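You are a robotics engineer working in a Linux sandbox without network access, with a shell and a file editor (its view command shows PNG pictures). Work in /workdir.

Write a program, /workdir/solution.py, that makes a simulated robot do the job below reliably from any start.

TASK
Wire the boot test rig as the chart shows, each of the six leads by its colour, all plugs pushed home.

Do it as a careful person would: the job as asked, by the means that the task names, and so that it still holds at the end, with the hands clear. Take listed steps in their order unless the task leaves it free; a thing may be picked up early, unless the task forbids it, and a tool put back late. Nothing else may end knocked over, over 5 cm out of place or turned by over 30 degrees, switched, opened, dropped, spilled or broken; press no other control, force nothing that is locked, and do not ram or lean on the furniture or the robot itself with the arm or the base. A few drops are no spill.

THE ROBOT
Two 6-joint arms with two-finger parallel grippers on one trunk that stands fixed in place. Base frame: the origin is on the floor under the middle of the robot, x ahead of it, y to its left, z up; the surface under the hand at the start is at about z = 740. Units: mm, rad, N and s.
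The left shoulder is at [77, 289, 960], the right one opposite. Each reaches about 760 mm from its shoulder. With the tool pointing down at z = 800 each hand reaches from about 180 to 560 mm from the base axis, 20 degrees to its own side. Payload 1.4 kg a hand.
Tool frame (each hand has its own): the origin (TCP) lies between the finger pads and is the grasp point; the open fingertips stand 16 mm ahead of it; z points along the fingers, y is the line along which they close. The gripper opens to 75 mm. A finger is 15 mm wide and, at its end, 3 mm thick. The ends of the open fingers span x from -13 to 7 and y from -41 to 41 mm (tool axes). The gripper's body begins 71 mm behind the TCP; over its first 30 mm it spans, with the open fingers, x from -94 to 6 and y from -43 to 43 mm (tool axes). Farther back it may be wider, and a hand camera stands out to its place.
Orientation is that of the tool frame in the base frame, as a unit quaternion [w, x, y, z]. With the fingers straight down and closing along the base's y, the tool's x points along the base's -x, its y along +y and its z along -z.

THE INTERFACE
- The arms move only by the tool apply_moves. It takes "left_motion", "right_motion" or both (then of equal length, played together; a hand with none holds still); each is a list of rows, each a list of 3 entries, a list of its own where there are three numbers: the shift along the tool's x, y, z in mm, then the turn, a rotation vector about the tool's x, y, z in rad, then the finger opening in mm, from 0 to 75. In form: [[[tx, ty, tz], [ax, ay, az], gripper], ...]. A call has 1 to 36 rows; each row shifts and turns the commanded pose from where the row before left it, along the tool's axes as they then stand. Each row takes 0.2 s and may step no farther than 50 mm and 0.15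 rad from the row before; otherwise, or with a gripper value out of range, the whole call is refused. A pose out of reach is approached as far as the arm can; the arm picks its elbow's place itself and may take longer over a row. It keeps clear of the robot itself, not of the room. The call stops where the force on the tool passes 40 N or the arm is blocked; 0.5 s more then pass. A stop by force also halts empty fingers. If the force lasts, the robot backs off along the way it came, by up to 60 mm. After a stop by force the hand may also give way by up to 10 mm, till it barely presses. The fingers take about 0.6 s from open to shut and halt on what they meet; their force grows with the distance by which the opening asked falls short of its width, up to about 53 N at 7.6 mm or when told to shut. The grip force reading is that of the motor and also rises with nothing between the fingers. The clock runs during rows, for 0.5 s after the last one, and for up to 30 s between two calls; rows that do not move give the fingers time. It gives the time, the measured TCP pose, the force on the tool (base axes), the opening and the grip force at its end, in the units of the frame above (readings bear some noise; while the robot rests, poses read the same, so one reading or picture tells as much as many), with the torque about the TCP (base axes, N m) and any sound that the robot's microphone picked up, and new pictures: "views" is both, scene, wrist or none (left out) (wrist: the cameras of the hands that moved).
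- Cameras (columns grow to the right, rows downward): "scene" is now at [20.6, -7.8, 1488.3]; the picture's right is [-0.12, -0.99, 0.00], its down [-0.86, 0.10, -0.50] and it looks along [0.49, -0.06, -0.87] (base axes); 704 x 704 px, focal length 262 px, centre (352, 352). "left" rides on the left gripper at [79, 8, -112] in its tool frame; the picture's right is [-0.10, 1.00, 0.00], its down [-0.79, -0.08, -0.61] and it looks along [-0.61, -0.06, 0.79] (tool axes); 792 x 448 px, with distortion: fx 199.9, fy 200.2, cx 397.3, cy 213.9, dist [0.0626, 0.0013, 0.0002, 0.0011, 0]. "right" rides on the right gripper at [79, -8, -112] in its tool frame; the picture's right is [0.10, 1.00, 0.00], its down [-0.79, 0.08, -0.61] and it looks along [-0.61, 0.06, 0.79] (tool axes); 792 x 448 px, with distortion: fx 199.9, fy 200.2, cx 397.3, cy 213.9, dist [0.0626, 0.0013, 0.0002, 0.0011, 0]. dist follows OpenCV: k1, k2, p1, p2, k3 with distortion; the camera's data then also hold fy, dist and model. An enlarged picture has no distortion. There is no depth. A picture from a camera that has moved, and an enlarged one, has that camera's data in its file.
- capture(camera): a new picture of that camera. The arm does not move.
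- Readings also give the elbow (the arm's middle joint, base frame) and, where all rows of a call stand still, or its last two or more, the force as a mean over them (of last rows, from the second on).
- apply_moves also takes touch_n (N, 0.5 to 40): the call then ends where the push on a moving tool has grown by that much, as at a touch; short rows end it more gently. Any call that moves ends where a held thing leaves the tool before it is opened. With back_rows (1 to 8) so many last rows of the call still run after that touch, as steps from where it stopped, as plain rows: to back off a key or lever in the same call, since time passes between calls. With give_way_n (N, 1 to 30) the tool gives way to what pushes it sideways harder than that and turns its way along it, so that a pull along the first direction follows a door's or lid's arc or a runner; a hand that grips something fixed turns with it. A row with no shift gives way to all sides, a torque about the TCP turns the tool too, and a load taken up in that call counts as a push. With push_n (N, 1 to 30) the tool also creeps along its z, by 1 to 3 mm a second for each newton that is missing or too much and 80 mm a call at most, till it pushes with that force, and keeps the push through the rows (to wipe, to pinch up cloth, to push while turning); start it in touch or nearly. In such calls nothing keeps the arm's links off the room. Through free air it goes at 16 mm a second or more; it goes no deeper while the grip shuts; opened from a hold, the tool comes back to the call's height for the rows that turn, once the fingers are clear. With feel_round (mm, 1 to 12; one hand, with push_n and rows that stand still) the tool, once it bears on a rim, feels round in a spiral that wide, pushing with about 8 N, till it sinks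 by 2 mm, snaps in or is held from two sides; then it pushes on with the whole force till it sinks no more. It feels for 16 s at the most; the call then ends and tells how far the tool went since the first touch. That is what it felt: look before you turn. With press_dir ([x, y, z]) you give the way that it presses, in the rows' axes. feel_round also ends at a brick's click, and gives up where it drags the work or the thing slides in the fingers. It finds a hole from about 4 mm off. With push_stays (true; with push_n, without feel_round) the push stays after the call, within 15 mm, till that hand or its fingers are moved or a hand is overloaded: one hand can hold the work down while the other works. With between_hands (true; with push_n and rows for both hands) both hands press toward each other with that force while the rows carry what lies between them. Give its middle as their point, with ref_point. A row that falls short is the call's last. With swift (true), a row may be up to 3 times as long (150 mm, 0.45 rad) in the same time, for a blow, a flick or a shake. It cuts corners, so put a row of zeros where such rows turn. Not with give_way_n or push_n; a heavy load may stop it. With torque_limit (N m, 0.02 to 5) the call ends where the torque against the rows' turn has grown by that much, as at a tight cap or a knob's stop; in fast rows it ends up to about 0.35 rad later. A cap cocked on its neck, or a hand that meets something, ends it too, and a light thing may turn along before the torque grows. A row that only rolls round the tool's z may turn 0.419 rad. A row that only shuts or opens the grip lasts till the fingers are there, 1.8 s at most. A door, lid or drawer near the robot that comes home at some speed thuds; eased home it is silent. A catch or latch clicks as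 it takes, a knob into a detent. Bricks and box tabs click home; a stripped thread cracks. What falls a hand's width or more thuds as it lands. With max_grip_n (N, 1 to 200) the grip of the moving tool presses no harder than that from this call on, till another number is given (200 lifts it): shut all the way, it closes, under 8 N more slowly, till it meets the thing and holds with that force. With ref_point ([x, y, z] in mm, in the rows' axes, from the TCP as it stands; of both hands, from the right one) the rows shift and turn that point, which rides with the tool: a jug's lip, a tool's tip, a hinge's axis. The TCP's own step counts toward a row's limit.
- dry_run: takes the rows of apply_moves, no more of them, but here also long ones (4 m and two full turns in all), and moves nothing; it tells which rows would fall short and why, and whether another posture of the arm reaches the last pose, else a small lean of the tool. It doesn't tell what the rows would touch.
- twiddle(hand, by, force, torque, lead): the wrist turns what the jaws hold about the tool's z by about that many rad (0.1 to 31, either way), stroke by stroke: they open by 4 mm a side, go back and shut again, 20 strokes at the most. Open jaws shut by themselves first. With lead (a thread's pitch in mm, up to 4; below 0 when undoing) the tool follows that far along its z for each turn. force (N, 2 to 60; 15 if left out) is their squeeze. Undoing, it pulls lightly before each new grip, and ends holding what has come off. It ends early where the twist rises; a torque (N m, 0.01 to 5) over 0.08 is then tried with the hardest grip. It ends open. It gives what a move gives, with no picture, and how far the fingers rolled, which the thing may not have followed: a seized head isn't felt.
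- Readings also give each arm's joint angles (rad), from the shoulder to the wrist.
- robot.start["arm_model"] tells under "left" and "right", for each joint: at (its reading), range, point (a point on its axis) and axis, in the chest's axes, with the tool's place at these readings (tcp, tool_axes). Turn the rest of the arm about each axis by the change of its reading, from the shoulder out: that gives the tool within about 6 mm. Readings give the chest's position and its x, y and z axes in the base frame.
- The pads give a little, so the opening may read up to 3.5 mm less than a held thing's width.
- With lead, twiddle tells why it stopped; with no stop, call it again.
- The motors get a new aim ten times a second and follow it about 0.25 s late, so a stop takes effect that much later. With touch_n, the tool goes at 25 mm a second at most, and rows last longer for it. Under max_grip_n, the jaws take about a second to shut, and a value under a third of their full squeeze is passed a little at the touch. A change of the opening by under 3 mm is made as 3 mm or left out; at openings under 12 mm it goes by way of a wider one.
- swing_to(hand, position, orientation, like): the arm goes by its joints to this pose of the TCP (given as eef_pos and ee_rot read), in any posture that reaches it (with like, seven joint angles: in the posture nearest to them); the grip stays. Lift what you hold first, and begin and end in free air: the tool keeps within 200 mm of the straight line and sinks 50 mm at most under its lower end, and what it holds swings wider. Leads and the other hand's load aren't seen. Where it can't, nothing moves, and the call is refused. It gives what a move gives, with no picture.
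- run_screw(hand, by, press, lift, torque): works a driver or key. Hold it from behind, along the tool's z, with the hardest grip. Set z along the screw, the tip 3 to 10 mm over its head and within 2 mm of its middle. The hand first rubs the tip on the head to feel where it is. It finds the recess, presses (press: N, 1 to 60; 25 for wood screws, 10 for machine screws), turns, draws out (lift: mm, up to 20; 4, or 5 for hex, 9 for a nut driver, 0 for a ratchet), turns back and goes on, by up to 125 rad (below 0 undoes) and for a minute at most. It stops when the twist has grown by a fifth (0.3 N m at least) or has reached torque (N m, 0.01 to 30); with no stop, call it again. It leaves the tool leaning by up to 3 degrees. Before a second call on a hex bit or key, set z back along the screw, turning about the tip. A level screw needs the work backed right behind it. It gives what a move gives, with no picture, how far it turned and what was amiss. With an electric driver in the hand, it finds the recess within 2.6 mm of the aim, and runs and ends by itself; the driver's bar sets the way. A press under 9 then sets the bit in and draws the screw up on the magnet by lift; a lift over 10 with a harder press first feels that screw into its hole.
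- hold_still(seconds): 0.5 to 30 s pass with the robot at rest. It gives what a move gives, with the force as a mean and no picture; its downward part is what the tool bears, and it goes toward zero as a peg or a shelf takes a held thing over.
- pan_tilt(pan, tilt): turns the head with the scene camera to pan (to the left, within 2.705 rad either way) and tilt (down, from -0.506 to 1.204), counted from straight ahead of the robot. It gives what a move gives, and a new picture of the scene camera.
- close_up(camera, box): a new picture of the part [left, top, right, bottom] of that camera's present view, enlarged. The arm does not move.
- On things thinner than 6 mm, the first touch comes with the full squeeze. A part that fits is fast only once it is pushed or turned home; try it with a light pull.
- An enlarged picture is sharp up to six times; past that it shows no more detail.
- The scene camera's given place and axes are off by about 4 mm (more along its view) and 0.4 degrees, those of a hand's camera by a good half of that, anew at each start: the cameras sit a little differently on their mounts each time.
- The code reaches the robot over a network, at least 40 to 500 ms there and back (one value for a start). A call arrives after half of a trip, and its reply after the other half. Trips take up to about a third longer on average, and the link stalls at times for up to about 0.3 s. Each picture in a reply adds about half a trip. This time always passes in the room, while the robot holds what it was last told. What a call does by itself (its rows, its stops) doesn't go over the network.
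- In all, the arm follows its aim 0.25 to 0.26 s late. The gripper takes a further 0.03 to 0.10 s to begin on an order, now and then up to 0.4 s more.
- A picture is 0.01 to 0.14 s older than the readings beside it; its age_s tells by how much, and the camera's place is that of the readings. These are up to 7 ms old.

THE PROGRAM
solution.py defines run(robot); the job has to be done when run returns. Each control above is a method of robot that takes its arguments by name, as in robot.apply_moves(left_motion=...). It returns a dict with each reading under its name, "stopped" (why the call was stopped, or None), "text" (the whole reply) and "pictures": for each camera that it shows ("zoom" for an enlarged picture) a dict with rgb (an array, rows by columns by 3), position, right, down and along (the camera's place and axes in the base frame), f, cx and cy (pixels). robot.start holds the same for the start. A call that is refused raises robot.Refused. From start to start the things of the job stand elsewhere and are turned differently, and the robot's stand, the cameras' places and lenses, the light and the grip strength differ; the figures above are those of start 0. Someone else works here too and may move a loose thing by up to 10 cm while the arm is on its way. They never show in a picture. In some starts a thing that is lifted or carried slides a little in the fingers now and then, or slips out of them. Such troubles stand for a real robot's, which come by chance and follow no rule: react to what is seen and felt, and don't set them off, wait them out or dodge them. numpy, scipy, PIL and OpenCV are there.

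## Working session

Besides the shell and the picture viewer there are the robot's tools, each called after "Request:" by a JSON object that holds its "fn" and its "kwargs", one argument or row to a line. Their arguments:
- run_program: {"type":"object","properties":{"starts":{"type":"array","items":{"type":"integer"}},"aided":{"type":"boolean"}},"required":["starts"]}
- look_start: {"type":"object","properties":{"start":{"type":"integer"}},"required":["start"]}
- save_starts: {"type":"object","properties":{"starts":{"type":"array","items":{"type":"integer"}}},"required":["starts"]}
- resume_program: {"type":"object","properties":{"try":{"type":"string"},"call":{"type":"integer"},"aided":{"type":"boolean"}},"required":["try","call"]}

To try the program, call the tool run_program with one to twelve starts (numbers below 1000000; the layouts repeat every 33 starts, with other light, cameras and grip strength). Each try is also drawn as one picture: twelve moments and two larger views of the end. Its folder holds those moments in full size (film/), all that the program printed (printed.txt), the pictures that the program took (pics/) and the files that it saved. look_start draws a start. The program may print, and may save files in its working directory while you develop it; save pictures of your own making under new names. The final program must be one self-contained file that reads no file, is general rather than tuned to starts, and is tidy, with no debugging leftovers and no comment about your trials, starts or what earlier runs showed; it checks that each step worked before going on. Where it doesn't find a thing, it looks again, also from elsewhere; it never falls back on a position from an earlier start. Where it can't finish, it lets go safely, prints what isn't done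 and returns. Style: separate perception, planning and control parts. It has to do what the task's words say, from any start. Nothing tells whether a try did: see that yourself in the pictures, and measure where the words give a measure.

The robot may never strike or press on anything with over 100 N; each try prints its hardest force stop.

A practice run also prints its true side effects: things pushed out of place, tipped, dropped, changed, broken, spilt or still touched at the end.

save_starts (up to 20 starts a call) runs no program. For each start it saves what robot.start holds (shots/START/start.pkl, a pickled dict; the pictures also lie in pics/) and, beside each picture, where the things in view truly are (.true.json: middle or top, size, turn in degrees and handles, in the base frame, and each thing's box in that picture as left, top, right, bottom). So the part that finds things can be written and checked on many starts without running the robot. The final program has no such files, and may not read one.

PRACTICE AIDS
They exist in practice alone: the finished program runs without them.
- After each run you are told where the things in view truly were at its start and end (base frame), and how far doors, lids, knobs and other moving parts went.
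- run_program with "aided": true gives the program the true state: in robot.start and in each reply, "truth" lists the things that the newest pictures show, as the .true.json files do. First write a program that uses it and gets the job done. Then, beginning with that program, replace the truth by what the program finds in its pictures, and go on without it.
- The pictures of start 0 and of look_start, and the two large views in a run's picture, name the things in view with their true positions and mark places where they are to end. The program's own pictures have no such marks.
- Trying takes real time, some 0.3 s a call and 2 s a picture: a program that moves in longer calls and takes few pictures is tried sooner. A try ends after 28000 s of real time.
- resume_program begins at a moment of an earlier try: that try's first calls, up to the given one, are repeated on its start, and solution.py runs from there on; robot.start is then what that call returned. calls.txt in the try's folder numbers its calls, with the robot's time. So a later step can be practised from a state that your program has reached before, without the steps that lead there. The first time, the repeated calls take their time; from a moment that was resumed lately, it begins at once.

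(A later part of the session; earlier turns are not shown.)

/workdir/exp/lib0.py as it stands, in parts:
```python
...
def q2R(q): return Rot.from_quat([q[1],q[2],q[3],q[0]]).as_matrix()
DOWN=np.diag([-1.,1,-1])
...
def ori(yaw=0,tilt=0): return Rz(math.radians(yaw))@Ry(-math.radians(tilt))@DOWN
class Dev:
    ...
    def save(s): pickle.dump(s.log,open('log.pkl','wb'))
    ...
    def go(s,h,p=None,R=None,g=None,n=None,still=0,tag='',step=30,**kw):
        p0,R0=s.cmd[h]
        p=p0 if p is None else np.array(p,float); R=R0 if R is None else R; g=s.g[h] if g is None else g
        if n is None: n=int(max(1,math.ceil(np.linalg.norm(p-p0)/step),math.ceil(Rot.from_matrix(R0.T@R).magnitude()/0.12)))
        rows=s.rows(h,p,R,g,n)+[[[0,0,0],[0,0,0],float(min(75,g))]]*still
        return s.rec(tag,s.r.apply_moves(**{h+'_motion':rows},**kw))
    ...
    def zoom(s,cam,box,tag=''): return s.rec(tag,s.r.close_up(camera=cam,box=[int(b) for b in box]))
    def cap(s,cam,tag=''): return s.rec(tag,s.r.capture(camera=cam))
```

View /workdir/view/m.png

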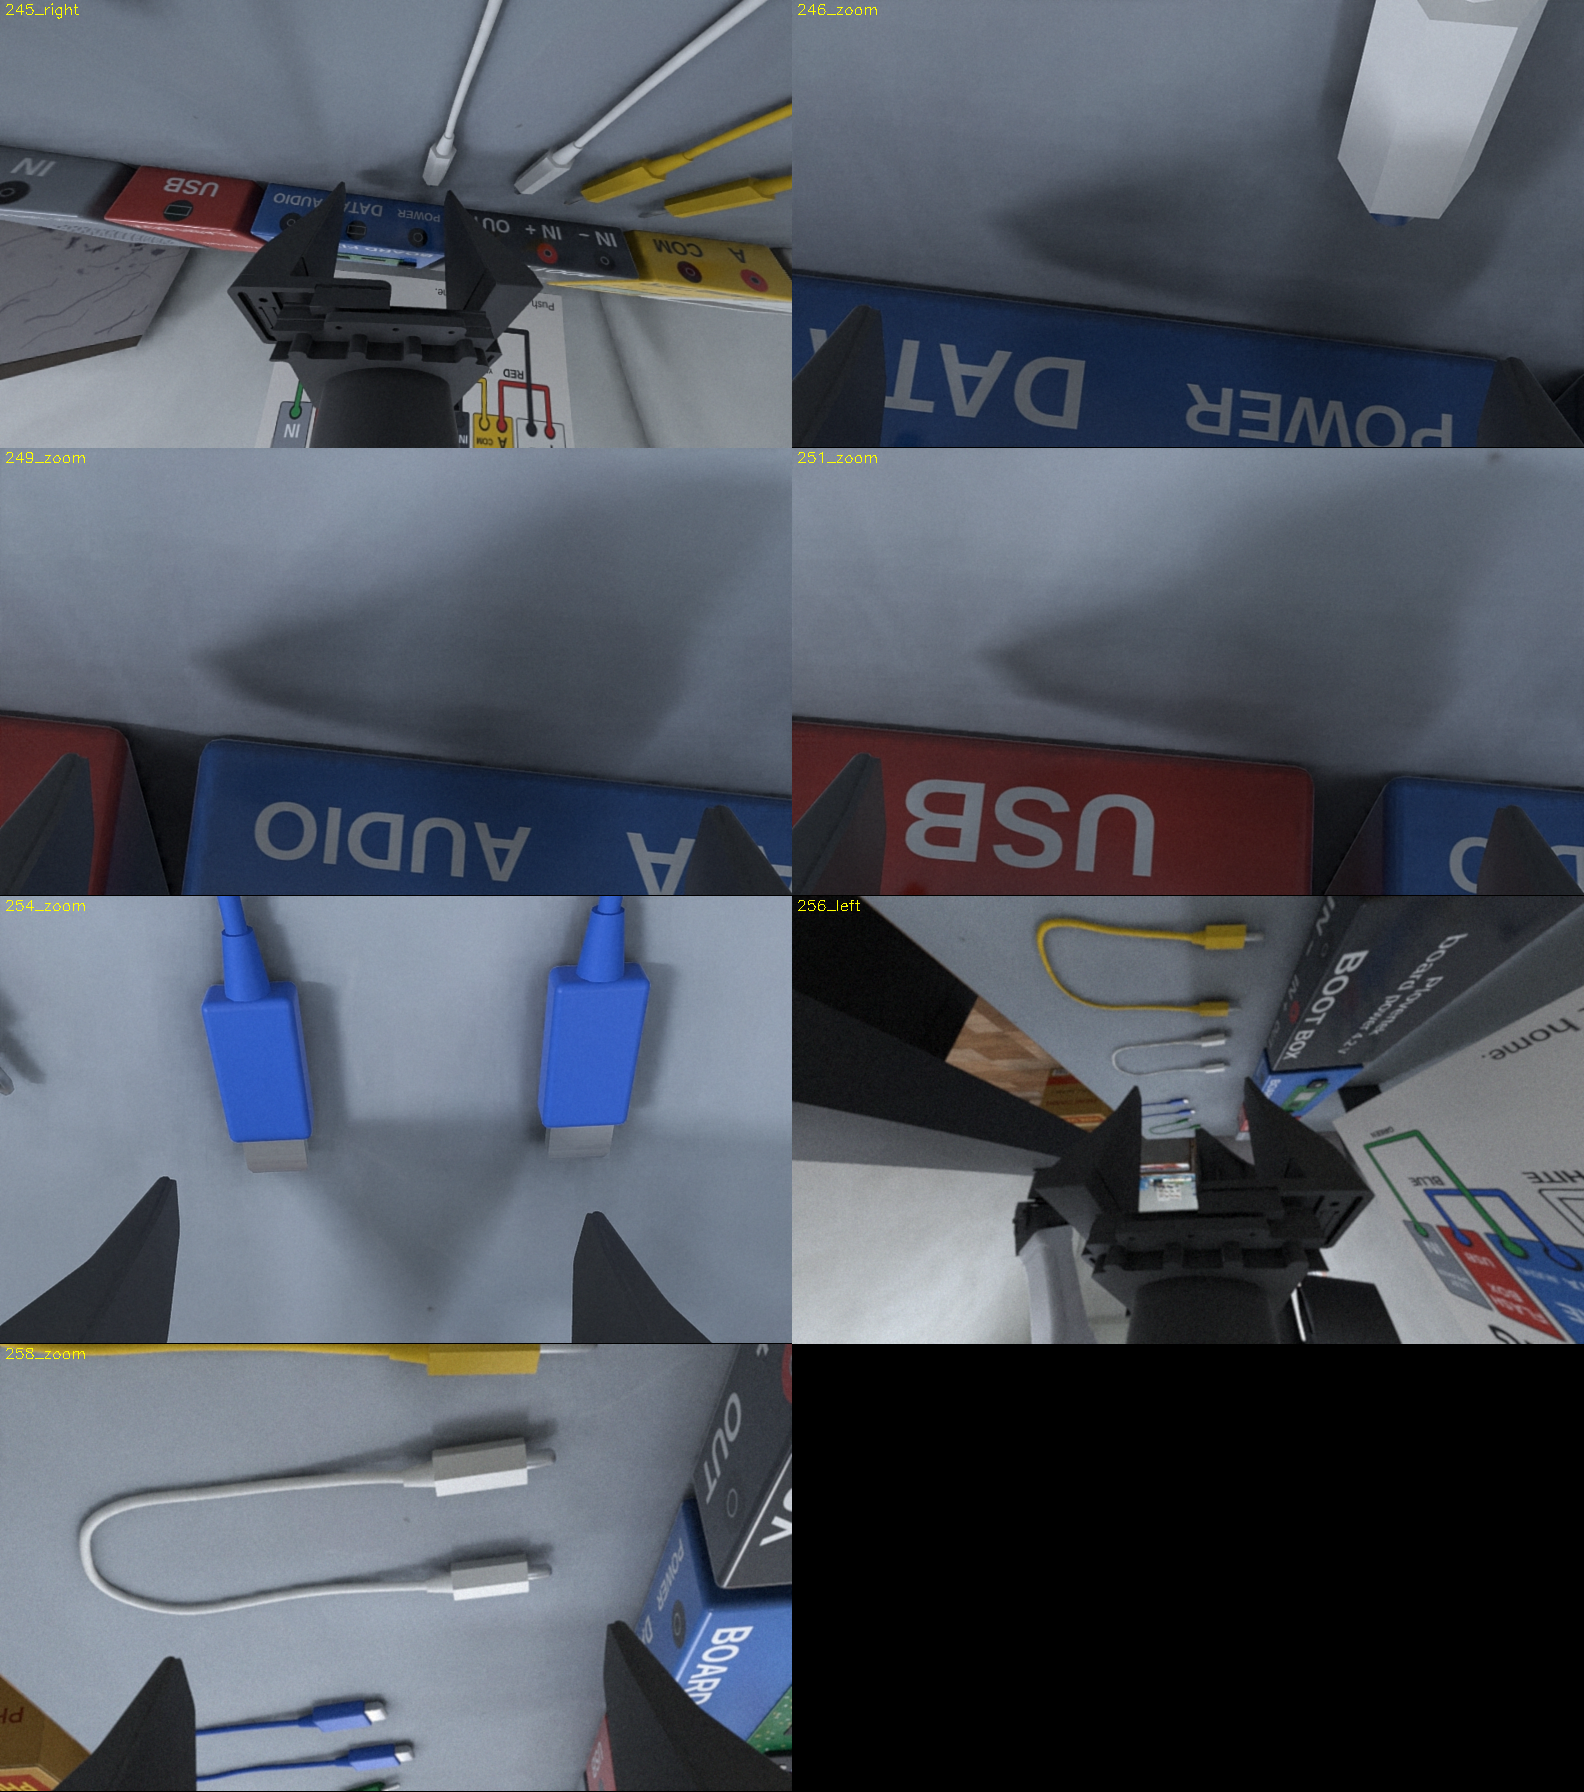

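```bash
cd /workdir; cat >> exp/lib0.py <<'E'
def skew(a): return np.array([[0,-a[2],a[1]],[a[2],0,-a[0]],[-a[1],a[0],0.]])
def rodr(a,t):
    K=skew(a); return np.eye(3)+math.sin(t)*K+(1-math.cos(t))*K@K
JI=[0,1,3,4,5,6]
class Kin:
    def __init__(s,st,h):
        m=st['arm_model'][h]; s.c=np.array(st['chest position']); 
        s.at=np.array(m['at'])[JI]; s.pt=np.array(m['point'])[JI]+s.c; s.ax=np.array(m['axis'])[JI]; s.ax/=np.linalg.norm(s.ax,axis=1)[:,None]
        s.tcp=np.array(m['tcp'])+s.c; u,_,v=np.linalg.svd(np.array(m['tool_axes']).T); s.R=u@v; s.rng=np.array(m['range'])[JI]
    def fk(s,q,jac=False):
        R=np.eye(3);t=np.zeros(3);A=[];P=[]
        for i in range(6):
            A.append(R@s.ax[i]);P.append(R@s.pt[i]+t)
            r=rodr(s.ax[i],q[i]-s.at[i]); t=t+R@(s.pt[i]-r@s.pt[i]); R=R@r
        p=R@s.tcp+t
        if not jac: return p,R@s.R
        A=np.array(A);P=np.array(P)
        return p,R@s.R,np.vstack([np.cross(A,p-P).T,A.T])
    def ik(s,p,R,q):
        q=np.array(q,float)
        for _ in range(50):
            p1,R1,J=s.fk(q,True); e=np.r_[p-p1,Rot.from_matrix(R@R1.T).as_rotvec()]
            dq=np.linalg.solve(J,e); m=np.abs(dq).max(); q+=dq*min(1,0.3/max(m,1e-12))
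            if m<1e-7: break
        return q
def jq(d,h): return np.array(d[h+'_joint angles'])[JI]
E
cat > tools/a1.py <<'E'
import sys; sys.path.insert(0,'exp')
from lib0 import *
L=pickle.load(open('runs/005_start0/log.pkl','rb'))
h='right'; K=Kin(L[0],h)
E=[];Q=[];QC=[]
for d in L[3:]:
    if h+'_eef_pos' not in d: continue
    q=jq(d,h); p,R=K.fk(q); E.append(np.r_[p-d[h+'_eef_pos'],np.degrees(Rot.from_matrix(R.T@q2R(d[h+'_ee_rot'])).as_rotvec())])
    qm=K.ik(np.array(d[h+'_eef_pos']),q2R(d[h+'_ee_rot']),q)
    qc=K.ik(*d['cmd'][h],q); Q.append(q);QC.append(qc)
E=np.array(E);Q=np.array(Q);QC=np.array(QC)
print(E.mean(0),E.std(0),E[-8:])
# hysteresis plots
W=1500;im=np.full((6*220,W,3),255,np.uint8)
N=208
for j in range(6):
    c=QC[:N,j].mean()
    for k in range(-3,4): cv2.line(im,(0,int(j*220+110-k*30)),(W,int(j*220+110-k*30)),(220,220,220),1)
    for A,col in((QC[:N,j]-c,(255,0,0)),(Q[:N,j]-c,(0,0,255)),(QC[:N,j]-Q[:N,j],(0,160,0))):
        pts=np.c_[np.arange(N)*7,j*220+110-A*1500].astype(np.int32); cv2.polylines(im,[pts],False,col,1,cv2.LINE_AA)
cv2.imwrite('view/m.png',im)
print((QC-Q)[:N].min(0)*1000,(QC-Q)[:N].max(0)*1000)
E
python3 tools/a1.py
```

```text
[-0.   -0.03 -0.02  0.02 -0.   -0.01] [0.3  0.29 0.31 0.06 0.06 0.07] [[ 0.05 -0.26 -0.16 -0.04  0.   -0.11]
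 [-0.06  0.72  0.18  0.02  0.01 -0.01]
 [ 0.33  0.44  0.13  0.01  0.07  0.06]
 [ 0.25 -0.61  0.23 -0.14  0.07 -0.03]
 [ 0.41  0.16  0.53  0.07  0.05 -0.  ]
 [-0.34 -0.09 -0.06  0.09 -0.1  -0.03]
 [-0.01 -0.39  0.1  -0.07 -0.05 -0.01]
 [ 0.61 -0.26 -0.09  0.07  0.03 -0.06]]
[ -8.89 -31.93 -27.09 -23.66 -13.97 -17.07] [ 9.06 25.63 30.42 31.44 14.06 18.58]
```

View /workdir/view/m.png

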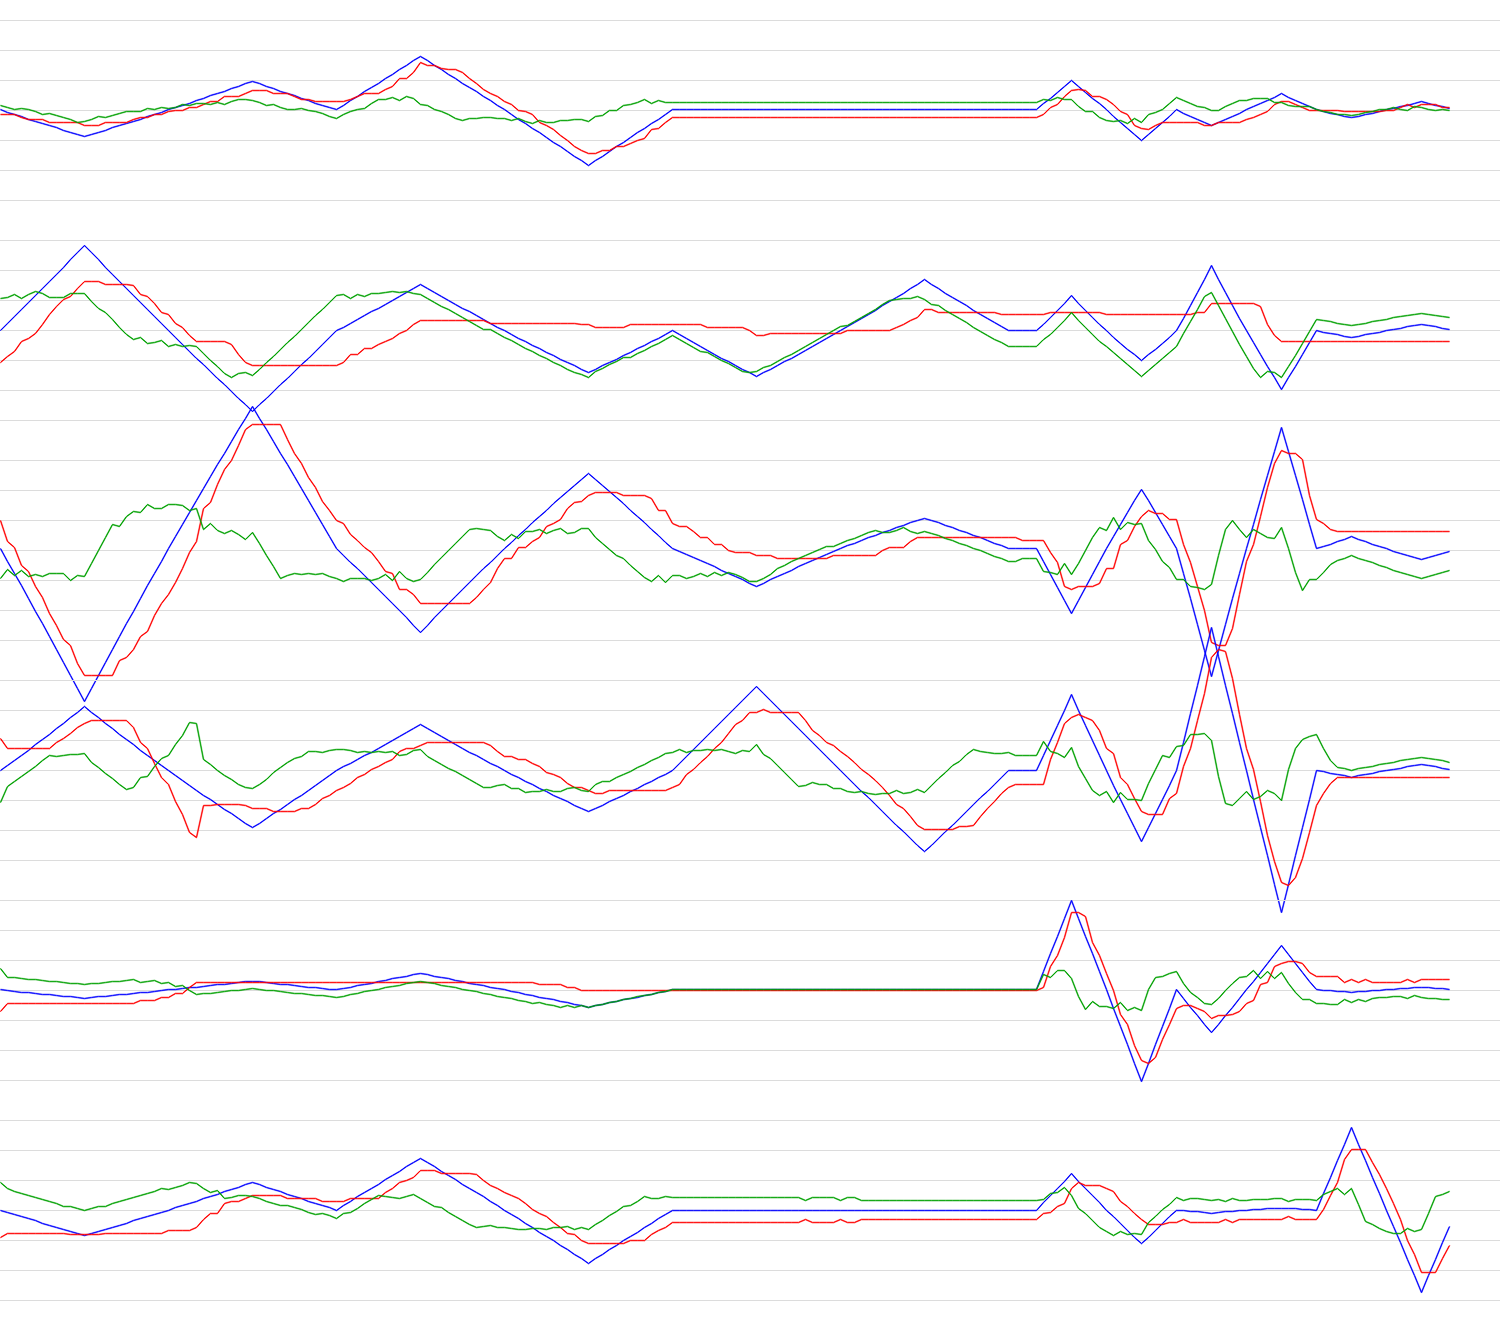

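```bash
cd /workdir; cat > tools/a2.py <<'E'
import sys; sys.path.insert(0,'exp')
from lib0 import *
L=pickle.load(open('runs/005_start0/log.pkl','rb'))
h='right'; K=Kin(L[0],h)
T=[];E=[]
for d in L[3:210]:
    q=jq(d,h); p,R,J=K.fk(q,True); J[:3]/=1000
    qc=K.ik(*d['cmd'][h],q); E.append(qc-q); T.append(J.T@np.r_[d[h+'_wrist_force'],d[h+'_torque']])
T=np.array(T);E=np.array(E)
for j in range(6):
    a=np.polyfit(E[:,j],T[:,j],1); print(j,a,np.std(T[:,j]-np.polyval(a,E[:,j])),T[:,j].std())
L=pickle.load(open('shots/0/start.pkl','rb'))
import json
c=json.load(open('runs/004_start0/pics/003_zoom.json'))
def back(c,u,v,z):
    d=np.array(c['along'])+np.array(c['right'])*(u-c['cx'])/c['f']+np.array(c['down'])*(v-c['cy'])/c['f']
    return np.array(c['position'])+d*(z-c['position'][2])/d[2]
for uv in[(40,460),(240,441),(255,439),(427,422),(437,420),(666,399),(0,68),(375,228)]: print(back(c,*uv,740))
c=json.load(open('runs/004_start0/pics/004_zoom.json'))
for uv in[(834,396),(1072,375),(1085,373),(1201,362),(1214,361),(1330,350),(993,187),(1335,5)]: print(back(c,uv[0]-704,uv[1],740))
E
python3 tools/a2.py
cat > exp/e2.py <<'E'
def proj(c,P):
    d=np.array(P)-c['position']; z=d@c['along']; return np.array([c['cx']+c['f']*(d@c['right'])/z,c['cy']+c['f']*(d@c['down'])/z])
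def run(robot):
    D=Dev(robot)
    D.go('left',[210,330,1000],DOWN); D.go('right',[210,-380,1000],DOWN,views='scene',tag='scene')
    c=D.last['pictures']['scene']
    pan=robot.start['head pan, tilt'][0]
    for y in (-200,0,200,400):
        u=proj(c,[590,y,760]); D.zoom('scene',[u[0]-58,u[1]-58,u[0]+58,u[1]+58],'rig')
    u=proj(c,[720,50,900]); D.zoom('scene',[u[0]-110,u[1]-110,u[0]+110,u[1]+110],'chart')
    u=proj(c,[480,50,740]); D.zoom('scene',[u[0]-200,u[1]-200,u[0]+200,u[1]+200],'all')
    D.save()
E
cat exp/lib0.py exp/e2.py > solution.py
```

```text
0 [-30.82   0.03] 0.2475784606609087 0.2864754460575344
1 [5.2  0.04] 0.6379559297109619 0.6440697346385041
2 [-61.15  -0.11] 0.436964064843459 1.0012674700979967
3 [25.31  0.01] 0.5554515973836321 0.635372880937218
4 [2.95 0.01] 0.10521781139959524 0.10661875146710359
5 [-5.68  0.  ] 0.0573300189883026 0.0749195981032355
[495.6  347.16 740.  ]
[495.02 217.87 740.  ]
[495.42 208.1  740.  ]
[495.43  95.   740.  ]
[496.22  88.35 740.  ]
[494.95 -64.94 740.  ]
[863.   420.18 740.  ]
[665.91 127.97 740.  ]
[495.98 -76.71 740.  ]
[ 493.99 -239.29  740.  ]
[ 494.56 -248.41  740.  ]
[ 494.19 -329.05  740.  ]
[ 493.96 -338.08  740.  ]
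[ 493.58 -419.61  740.  ]
[ 664.85 -216.58  740.  ]
[ 823.73 -528.88  740.  ]
```

Request:
{"fn": "run_program", "kwargs": {
  "starts": [4,13,19,25,40]
}}

```text
start 4: the program ran to its end; ended at 7 s after 8 calls; force stops 0; side effects: none; picture: runs/006_start4/film.png
truly, at the start (base frame, mm): red lead middle [364.0, 517.0, 742.0]; red plug middle [462.0, 521.0, 746.0], turned -105.0 degrees; red plug middle [446.0, 464.0, 746.0], turned -105.0 degrees; black lead middle [382.0, 315.0, 742.0]; black plug middle [458.0, 378.0, 746.0], turned -68.0 degrees; black plug middle [480.0, 322.0, 746.0], turned -68.0 degrees; yellow lead middle [378.0, 159.0, 742.0]; yellow plug middle [440.0, 236.0, 746.0], turned -56.0 degrees; yellow plug middle [473.0, 186.0, 746.0], turned -56.0 degrees; white lead middle [346.0, 55.0, 742.0]; white plug middle [424.0, 110.0, 746.0], turned -74.0 degrees; white plug middle [441.0, 52.0, 746.0], turned -74.0 degrees; blue lead middle [343.0, -125.0, 742.0]; blue plug middle [421.0, -70.0, 744.0], turned -73.0 degrees; blue plug middle [438.0, -127.0, 744.0], turned -73.0 degrees; green lead middle [373.0, -260.0, 742.0]
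truly, at the end (base frame, mm): red lead middle [364.0, 517.0, 742.0]; red plug middle [462.0, 521.0, 746.0], turned -105.0 degrees; red plug middle [446.0, 464.0, 746.0], turned -105.0 degrees; black lead middle [382.0, 315.0, 742.0]; black plug middle [458.0, 378.0, 746.0], turned -68.0 degrees; black plug middle [480.0, 322.0, 746.0], turned -68.0 degrees; yellow lead middle [378.0, 159.0, 742.0]; yellow plug middle [440.0, 236.0, 746.0], turned -56.0 degrees; yellow plug middle [473.0, 186.0, 746.0], turned -56.0 degrees; white lead middle [346.0, 55.0, 742.0]; white plug middle [424.0, 110.0, 746.0], turned -74.0 degrees; white plug middle [441.0, 52.0, 746.0], turned -74.0 degrees; blue lead middle [343.0, -125.0, 742.0]; blue plug middle [421.0, -70.0, 744.0], turned -73.0 degrees; blue plug middle [438.0, -127.0, 744.0], turned -73.0 degrees; green lead middle [373.0, -260.0, 742.0]

start 13: the program ran to its end; ended at 9 s after 8 calls; force stops 0; side effects: none; picture: runs/006_start13/film.png
truly, at the start (base frame, mm): red lead middle [396.0, 427.0, 742.0]; red plug middle [481.0, 477.0, 746.0], turned -77.0 degrees; red plug middle [494.0, 418.0, 746.0], turned -77.0 degrees; black lead middle [384.0, 280.0, 742.0]; black plug middle [477.0, 313.0, 746.0], turned -88.0 degrees; black plug middle [479.0, 253.0, 746.0], turned -88.0 degrees; yellow lead middle [311.0, 121.0, 742.0]; yellow plug middle [407.0, 137.0, 746.0], turned -98.0 degrees; yellow plug middle [399.0, 78.0, 746.0], turned -98.0 degrees; white lead middle [346.0, 4.0, 743.0]; white plug middle [435.0, -33.0, 746.0], turned -130.0 degrees; white plug middle [394.0, -79.0, 746.0], turned -132.0 degrees; blue lead middle [390.0, -69.0, 742.0]; blue plug middle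 [482.0, -94.0, 744.0], turned -123.0 degrees; blue plug middle [449.0, -144.0, 744.0], turned -123.0 degrees; green lead middle [335.0, -313.0, 742.0]
truly, at the end (base frame, mm): red lead middle [396.0, 427.0, 742.0]; red plug middle [481.0, 477.0, 746.0], turned -77.0 degrees; red plug middle [494.0, 418.0, 746.0], turned -77.0 degrees; black lead middle [384.0, 280.0, 742.0]; black plug middle [477.0, 313.0, 746.0], turned -88.0 degrees; black plug middle [479.0, 253.0, 746.0], turned -88.0 degrees; yellow lead middle [311.0, 121.0, 742.0]; yellow plug middle [407.0, 137.0, 746.0], turned -98.0 degrees; yellow plug middle [399.0, 78.0, 746.0], turned -98.0 degrees; white lead middle [346.0, 4.0, 743.0]; white plug middle [435.0, -33.0, 746.0], turned -130.0 degrees; white plug middle [394.0, -79.0, 746.0], turned -132.0 degrees; blue lead middle [390.0, -69.0, 742.0]; blue plug middle [482.0, -94.0, 744.0], turned -123.0 degrees; blue plug middle [449.0, -144.0, 744.0], turned -123.0 degrees; green lead middle [335.0, -313.0, 742.0]

start 19: the program ran to its end; ended at 8 s after 8 calls; force stops 0; side effects: none; picture: runs/006_start19/film.png
truly, at the start (base frame, mm): red lead middle [298.0, 292.0, 742.0]; red plug middle [393.0, 317.0, 746.0], turned -93.0 degrees; red plug middle [390.0, 257.0, 746.0], turned -93.0 degrees; black lead middle [242.0, 161.0, 742.0]; black plug middle [340.0, 159.0, 746.0], turned -109.0 degrees; black plug middle [320.0, 102.0, 746.0], turned -109.0 degrees; yellow lead middle [259.0, 4.0, 742.0]; yellow plug middle [342.0, 56.0, 746.0], turned -75.0 degrees; yellow plug middle [357.0, -2.0, 746.0], turned -75.0 degrees; white lead middle [349.0, -69.0, 742.0]; white plug middle [438.0, -36.0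, 746.0], turned -88.0 degrees; white plug middle [440.0, -96.0, 746.0], turned -88.0 degrees; blue lead middle [249.0, -257.0, 742.0]; blue plug middle [327.0, -201.0, 744.0], turned -73.0 degrees; blue plug middle [345.0, -259.0, 744.0], turned -73.0 degrees; green lead middle [353.0, -387.0, 742.0]
truly, at the end (base frame, mm): red lead middle [298.0, 292.0, 742.0]; red plug middle [393.0, 317.0, 746.0], turned -93.0 degrees; red plug middle [390.0, 257.0, 746.0], turned -93.0 degrees; black lead middle [242.0, 161.0, 742.0]; black plug middle [340.0, 159.0, 746.0], turned -109.0 degrees; black plug middle [320.0, 102.0, 746.0], turned -109.0 degrees; yellow lead middle [259.0, 4.0, 742.0]; yellow plug middle [342.0, 56.0, 746.0], turned -75.0 degrees; yellow plug middle [357.0, -2.0, 746.0], turned -75.0 degrees; white lead middle [349.0, -69.0, 742.0]; white plug middle [438.0, -36.0, 746.0], turned -88.0 degrees; white plug middle [440.0, -96.0, 746.0], turned -88.0 degrees; blue lead middle [249.0, -257.0, 742.0]; blue plug middle [327.0, -201.0, 744.0], turned -73.0 degrees; blue plug middle [345.0, -259.0, 744.0], turned -73.0 degrees; green lead middle [353.0, -387.0, 742.0]

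start 25: the program ran to its end; ended at 6 s after 8 calls; force stops 0; side effects: none; picture: runs/006_start25/film.png
truly, at the start (base frame, mm): red lead middle [276.0, 493.0, 742.0]; red plug middle [371.0, 471.0, 746.0], turned -121.0 degrees; red plug middle [340.0, 420.0, 746.0], turned -121.0 degrees; black lead middle [343.0, 312.0, 742.0]; black plug middle [421.0, 372.0, 746.0], turned -70.0 degrees; black plug middle [441.0, 315.0, 746.0], turned -70.0 degrees; yellow lead middle [307.0, 218.0, 742.0]; yellow plug middle [399.0, 251.0, 746.0], turned -87.0 degrees; yellow plug middle [401.0, 191.0, 746.0], turned -87.0 degrees; white lead middle [343.0, -52.0, 742.0]; white plug middle [407.0, -31.0, 746.0], turned -63.0 degrees; white plug middle [435.0, -85.0, 746.0], turned -63.0 degrees; blue lead middle [253.0, -103.0, 742.0]; blue plug middle [342.0, -69.0, 744.0], turned -88.0 degrees; blue plug middle [345.0, -129.0, 744.0], turned -88.0 degrees; green lead middle [266.0, -182.0, 742.0]
truly, at the end (base frame, mm): red lead middle [276.0, 493.0, 742.0]; red plug middle [371.0, 471.0, 746.0], turned -121.0 degrees; red plug middle [340.0, 420.0, 746.0], turned -121.0 degrees; black lead middle [343.0, 312.0, 742.0]; black plug middle [421.0, 372.0, 746.0], turned -70.0 degrees; black plug middle [441.0, 315.0, 746.0], turned -70.0 degrees; yellow lead middle [307.0, 218.0, 742.0]; yellow plug middle [399.0, 251.0, 746.0], turned -87.0 degrees; yellow plug middle [401.0, 191.0, 746.0], turned -87.0 degrees; white lead middle [343.0, -52.0, 742.0]; white plug middle [407.0, -31.0, 746.0], turned -63.0 degrees; white plug middle [435.0, -85.0, 746.0], turned -63.0 degrees; blue lead middle [253.0, -103.0, 742.0]; blue plug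 middle [342.0, -69.0, 744.0], turned -88.0 degrees; blue plug middle [345.0, -129.0, 744.0], turned -88.0 degrees; green lead middle [266.0, -182.0, 742.0]

start 40: the program ran to its end; ended at 6 s after 8 calls; force stops 0; side effects: none; picture: runs/006_start40/film.png
truly, at the start (base frame, mm): red lead middle [329.0, 341.0, 742.0]; red plug middle [422.0, 372.0, 746.0], turned -89.0 degrees; red plug middle [422.0, 312.0, 746.0], turned -88.0 degrees; black lead middle [273.0, 270.0, 742.0]; black plug middle [367.0, 261.0, 746.0], turned -113.0 degrees; black plug middle [355.0, 212.0, 746.0], turned -112.0 degrees; yellow lead middle [345.0, 87.0, 742.0]; yellow plug middle [441.0, 105.0, 746.0], turned -97.0 degrees; yellow plug middle [433.0, 45.0, 746.0], turned -97.0 degrees; white lead middle [331.0, -49.0, 742.0]; white plug middle [420.0, -15.0, 746.0], turned -87.0 degrees; white plug middle [423.0, -75.0, 746.0], turned -87.0 degrees; blue lead middle [278.0, -133.0, 742.0]; blue plug middle [372.0, -145.0, 744.0], turned -116.0 degrees; blue plug middle [346.0, -199.0, 744.0], turned -116.0 degrees; green lead middle [229.0, -359.0, 742.0]
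truly, at the end (base frame, mm): red lead middle [329.0, 341.0, 742.0]; red plug middle [422.0, 372.0, 746.0], turned -89.0 degrees; red plug middle [422.0, 312.0, 746.0], turned -88.0 degrees; black lead middle [273.0, 270.0, 742.0]; black plug middle [367.0, 261.0, 746.0], turned -113.0 degrees; black plug middle [355.0, 212.0, 746.0], turned -112.0 degrees; yellow lead middle [345.0, 87.0, 742.0]; yellow plug middle [441.0, 105.0, 746.0], turned -97.0 degrees; yellow plug middle [433.0, 45.0, 746.0], turned -97.0 degrees; white lead middle [331.0, -49.0, 742.0]; white plug middle [420.0, -15.0, 746.0], turned -87.0 degrees; white plug middle [423.0, -75.0, 746.0], turned -87.0 degrees; blue lead middle [278.0, -133.0, 742.0]; blue plug middle [372.0, -145.0, 744.0], turned -116.0 degrees; blue plug middle [346.0, -199.0, 744.0], turned -116.0 degrees; green lead middle [229.0, -359.0, 742.0]
```

```bash
cd /workdir; ls runs/006_start4/pics; python3 - <<'E'
import pickle,cv2,numpy as np
A=[];B=[]
for s in (4,13,19,25,40):
    L=pickle.load(open(f'runs/006_start{s}/log.pkl','rb'))
    A.append(cv2.resize([d for d in L if d['tag']=='chart'][0]['pictures']['zoom']['rgb'],(500,500),interpolation=cv2.INTER_AREA))
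    B.append(cv2.resize([d for d in L if d['tag']=='all'][0]['pictures']['zoom']['rgb'],(500,500),interpolation=cv2.INTER_AREA))
cv2.imwrite('view/m.png',np.vstack([np.hstack(A[:3]),np.hstack(A[3:]+B[:1]),np.hstack(B[1:4])])[...,::-1])
E
```

```text
000_left.json
000_left.png
000_right.json
000_right.png
000_scene.json
000_scene.png
002_scene.json
002_scene.png
003_zoom.json
003_zoom.png
004_zoom.json
004_zoom.png
005_zoom.json
005_zoom.png
006_zoom.json
006_zoom.png
007_zoom.json
007_zoom.png
008_zoom.json
008_zoom.png
```

View /workdir/view/m.png

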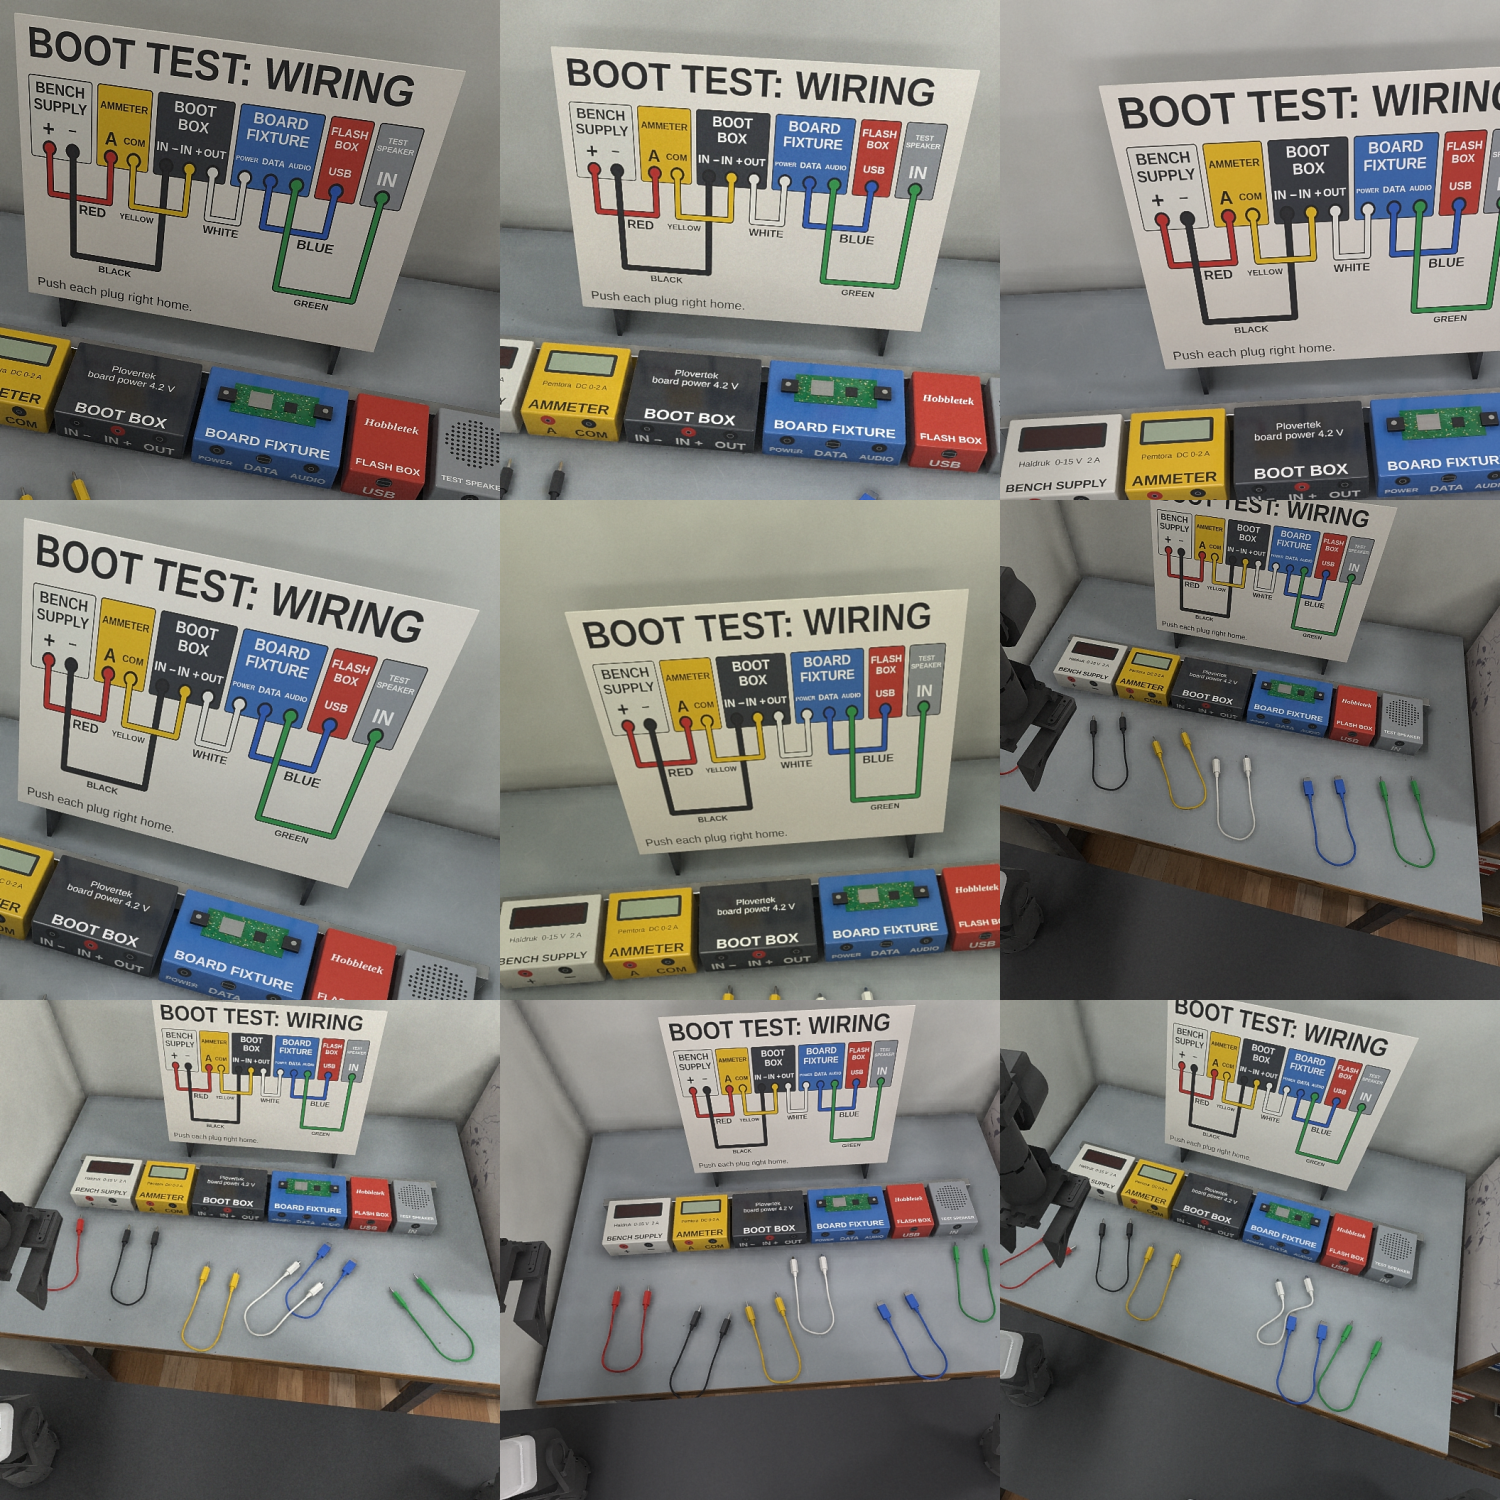

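```bash
cd /workdir; cat >> exp/lib0.py <<'E'
def proj(c,P):
    d=np.array(P,float)-c['position']; z=d@c['along']; x=(d@c['right'])/z; y=(d@c['down'])/z
    if 'dist' in c:
        k1,k2,p1,p2,_=c['dist']; r=x*x+y*y; g=1+k1*r+k2*r*r
        x,y=x*g+2*p1*x*y+p2*(r+2*x*x),y*g+p1*(r+2*y*y)+2*p2*x*y
    return np.stack([c['cx']+c['f']*x,c['cy']+c.get('fy',c['f'])*y],-1)
def wbox(u,w=132): 
    h=w*448/792; return [u[0]-w/2,u[1]-h/2,u[0]+w/2,u[1]+h/2]
E
cat > exp/e3.py <<'E'
def run(robot):
    D=Dev(robot)
    D.go('left',[300,330,900],DOWN); D.go('right',[300,-330,900],DOWN)
    for h,ys in (('right',(-380,-290,-200,-130,-60,20,120)),('left',(300,220,150,60,-20))):
        for k,y in enumerate(ys):
            D.go(h,[440,y,830],ori(0,40))
            r=D.go(h,[455,y,805+(k%2)*25],ori(0,45-(k%2)*15),views='wrist',tag='rig')
            c=r['pictures'][h]
            u=proj(c,[495,y,768]); D.zoom(h,wbox(u,300),'rigz')
            if y in (-290,-130,150): D.zoom(h,wbox(u,132),'rigzz')
        D.go(h,[300,330*np.sign(ys[0]),900],DOWN)
    D.go('right',[380,-60,870],DOWN,g=0)
    r=D.go('left',[430,130,880],ori(-35,25),views='wrist',tag='finger')
    u=proj(r['pictures']['left'],[400,-60,900]); D.zoom('left',wbox(u,330),'fingerz')
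    D.cap('right','closed')
    D.save()
E
cat exp/lib0.py exp/e3.py > solution.py
```

```text
(no output)
```

Request:
{"fn": "run_program", "kwargs": {
  "starts": [0]
}}

```text
start 0: the program ran to its end; ended at 69 s after 47 calls; force stops 0; side effects: none; picture: runs/007_start0/film.png
truly, at the start (base frame, mm): red lead middle [319.0, 253.0, 744.0]; red plug middle [395.0, 315.0, 746.0], turned -68.0 degrees; red plug middle [417.0, 259.0, 746.0], turned -70.0 degrees; black lead middle [295.0, 204.0, 743.0]; black plug middle [394.0, 197.0, 746.0], turned -110.0 degrees; black plug middle [372.0, 142.0, 746.0], turned -112.0 degrees; yellow lead middle [337.0, 38.0, 742.0]; yellow plug middle [433.0, 58.0, 746.0], turned -96.0 degrees; yellow plug middle [427.0, -2.0, 746.0], turned -96.0 degrees; white lead middle [336.0, -83.0, 742.0]; white plug middle [424.0, -46.0, 746.0], turned -86.0 degrees; white plug middle [428.0, -106.0, 746.0], turned -86.0 degrees; blue lead middle [270.0, -268.0, 742.0]; blue plug middle [354.0, -223.0, 744.0], turned -80.0 degrees; blue plug middle [365.0, -282.0, 744.0], turned -80.0 degrees; green lead middle [290.0, -416.0, 742.0]
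truly, at the end (base frame, mm): red lead middle [319.0, 253.0, 744.0]; red plug middle [395.0, 315.0, 746.0], turned -68.0 degrees; red plug middle [417.0, 259.0, 746.0], turned -70.0 degrees; black lead middle [295.0, 204.0, 743.0]; black plug middle [394.0, 197.0, 746.0], turned -110.0 degrees; black plug middle [372.0, 142.0, 746.0], turned -112.0 degrees; yellow lead middle [337.0, 38.0, 742.0]; yellow plug middle [433.0, 58.0, 746.0], turned -96.0 degrees; yellow plug middle [427.0, -2.0, 746.0], turned -96.0 degrees; white lead middle [336.0, -83.0, 742.0]; white plug middle [424.0, -46.0, 746.0], turned -86.0 degrees; white plug middle [428.0, -106.0, 746.0], turned -86.0 degrees; blue lead middle [270.0, -268.0, 742.0]; blue plug middle [354.0, -223.0, 744.0], turned -80.0 degrees; blue plug middle [365.0, -282.0, 744.0], turned -80.0 degrees; green lead middle [290.0, -416.0, 742.0]
```

```bash
cd /workdir; cat > tools/show.py <<'E'
import sys,pickle,cv2,numpy as np
# show.py run cols scale tag-or-index...
L=pickle.load(open(f'runs/{sys.argv[1]}/log.pkl','rb')); cols=int(sys.argv[2]); sc=float(sys.argv[3]); ims=[]
for i,d in enumerate(L):
    if d['tag'] in sys.argv[4:] or str(i) in sys.argv[4:]:
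        for k,p in d.get('pictures',{}).items():
            im=np.ascontiguousarray(p['rgb'][...,::-1])
            if sc!=1: im=cv2.resize(im,None,fx=sc,fy=sc,interpolation=cv2.INTER_AREA if sc<1 else cv2.INTER_CUBIC)
            cv2.putText(im,f"{i} {d['tag']} {k}",(4,14),0,0.5,(0,255,255),1); ims.append(im)
H=max(i.shape[0] for i in ims);W=max(i.shape[1] for i in ims)
rows=(len(ims)+cols-1)//cols
M=np.zeros((rows*H,cols*W,3),np.uint8)
for k,im in enumerate(ims): M[k//cols*H:k//cols*H+im.shape[0],k%cols*W:k%cols*W+im.shape[1]]=im
cv2.imwrite('view/m.png',M)
E
ls runs; python3 tools/show.py 007_start0 2 1 rigzz finger fingerz closed
```

```text
002_start1
004_start0
005_start0
006_start13
006_start19
006_start25
006_start4
006_start40
007_start0
```

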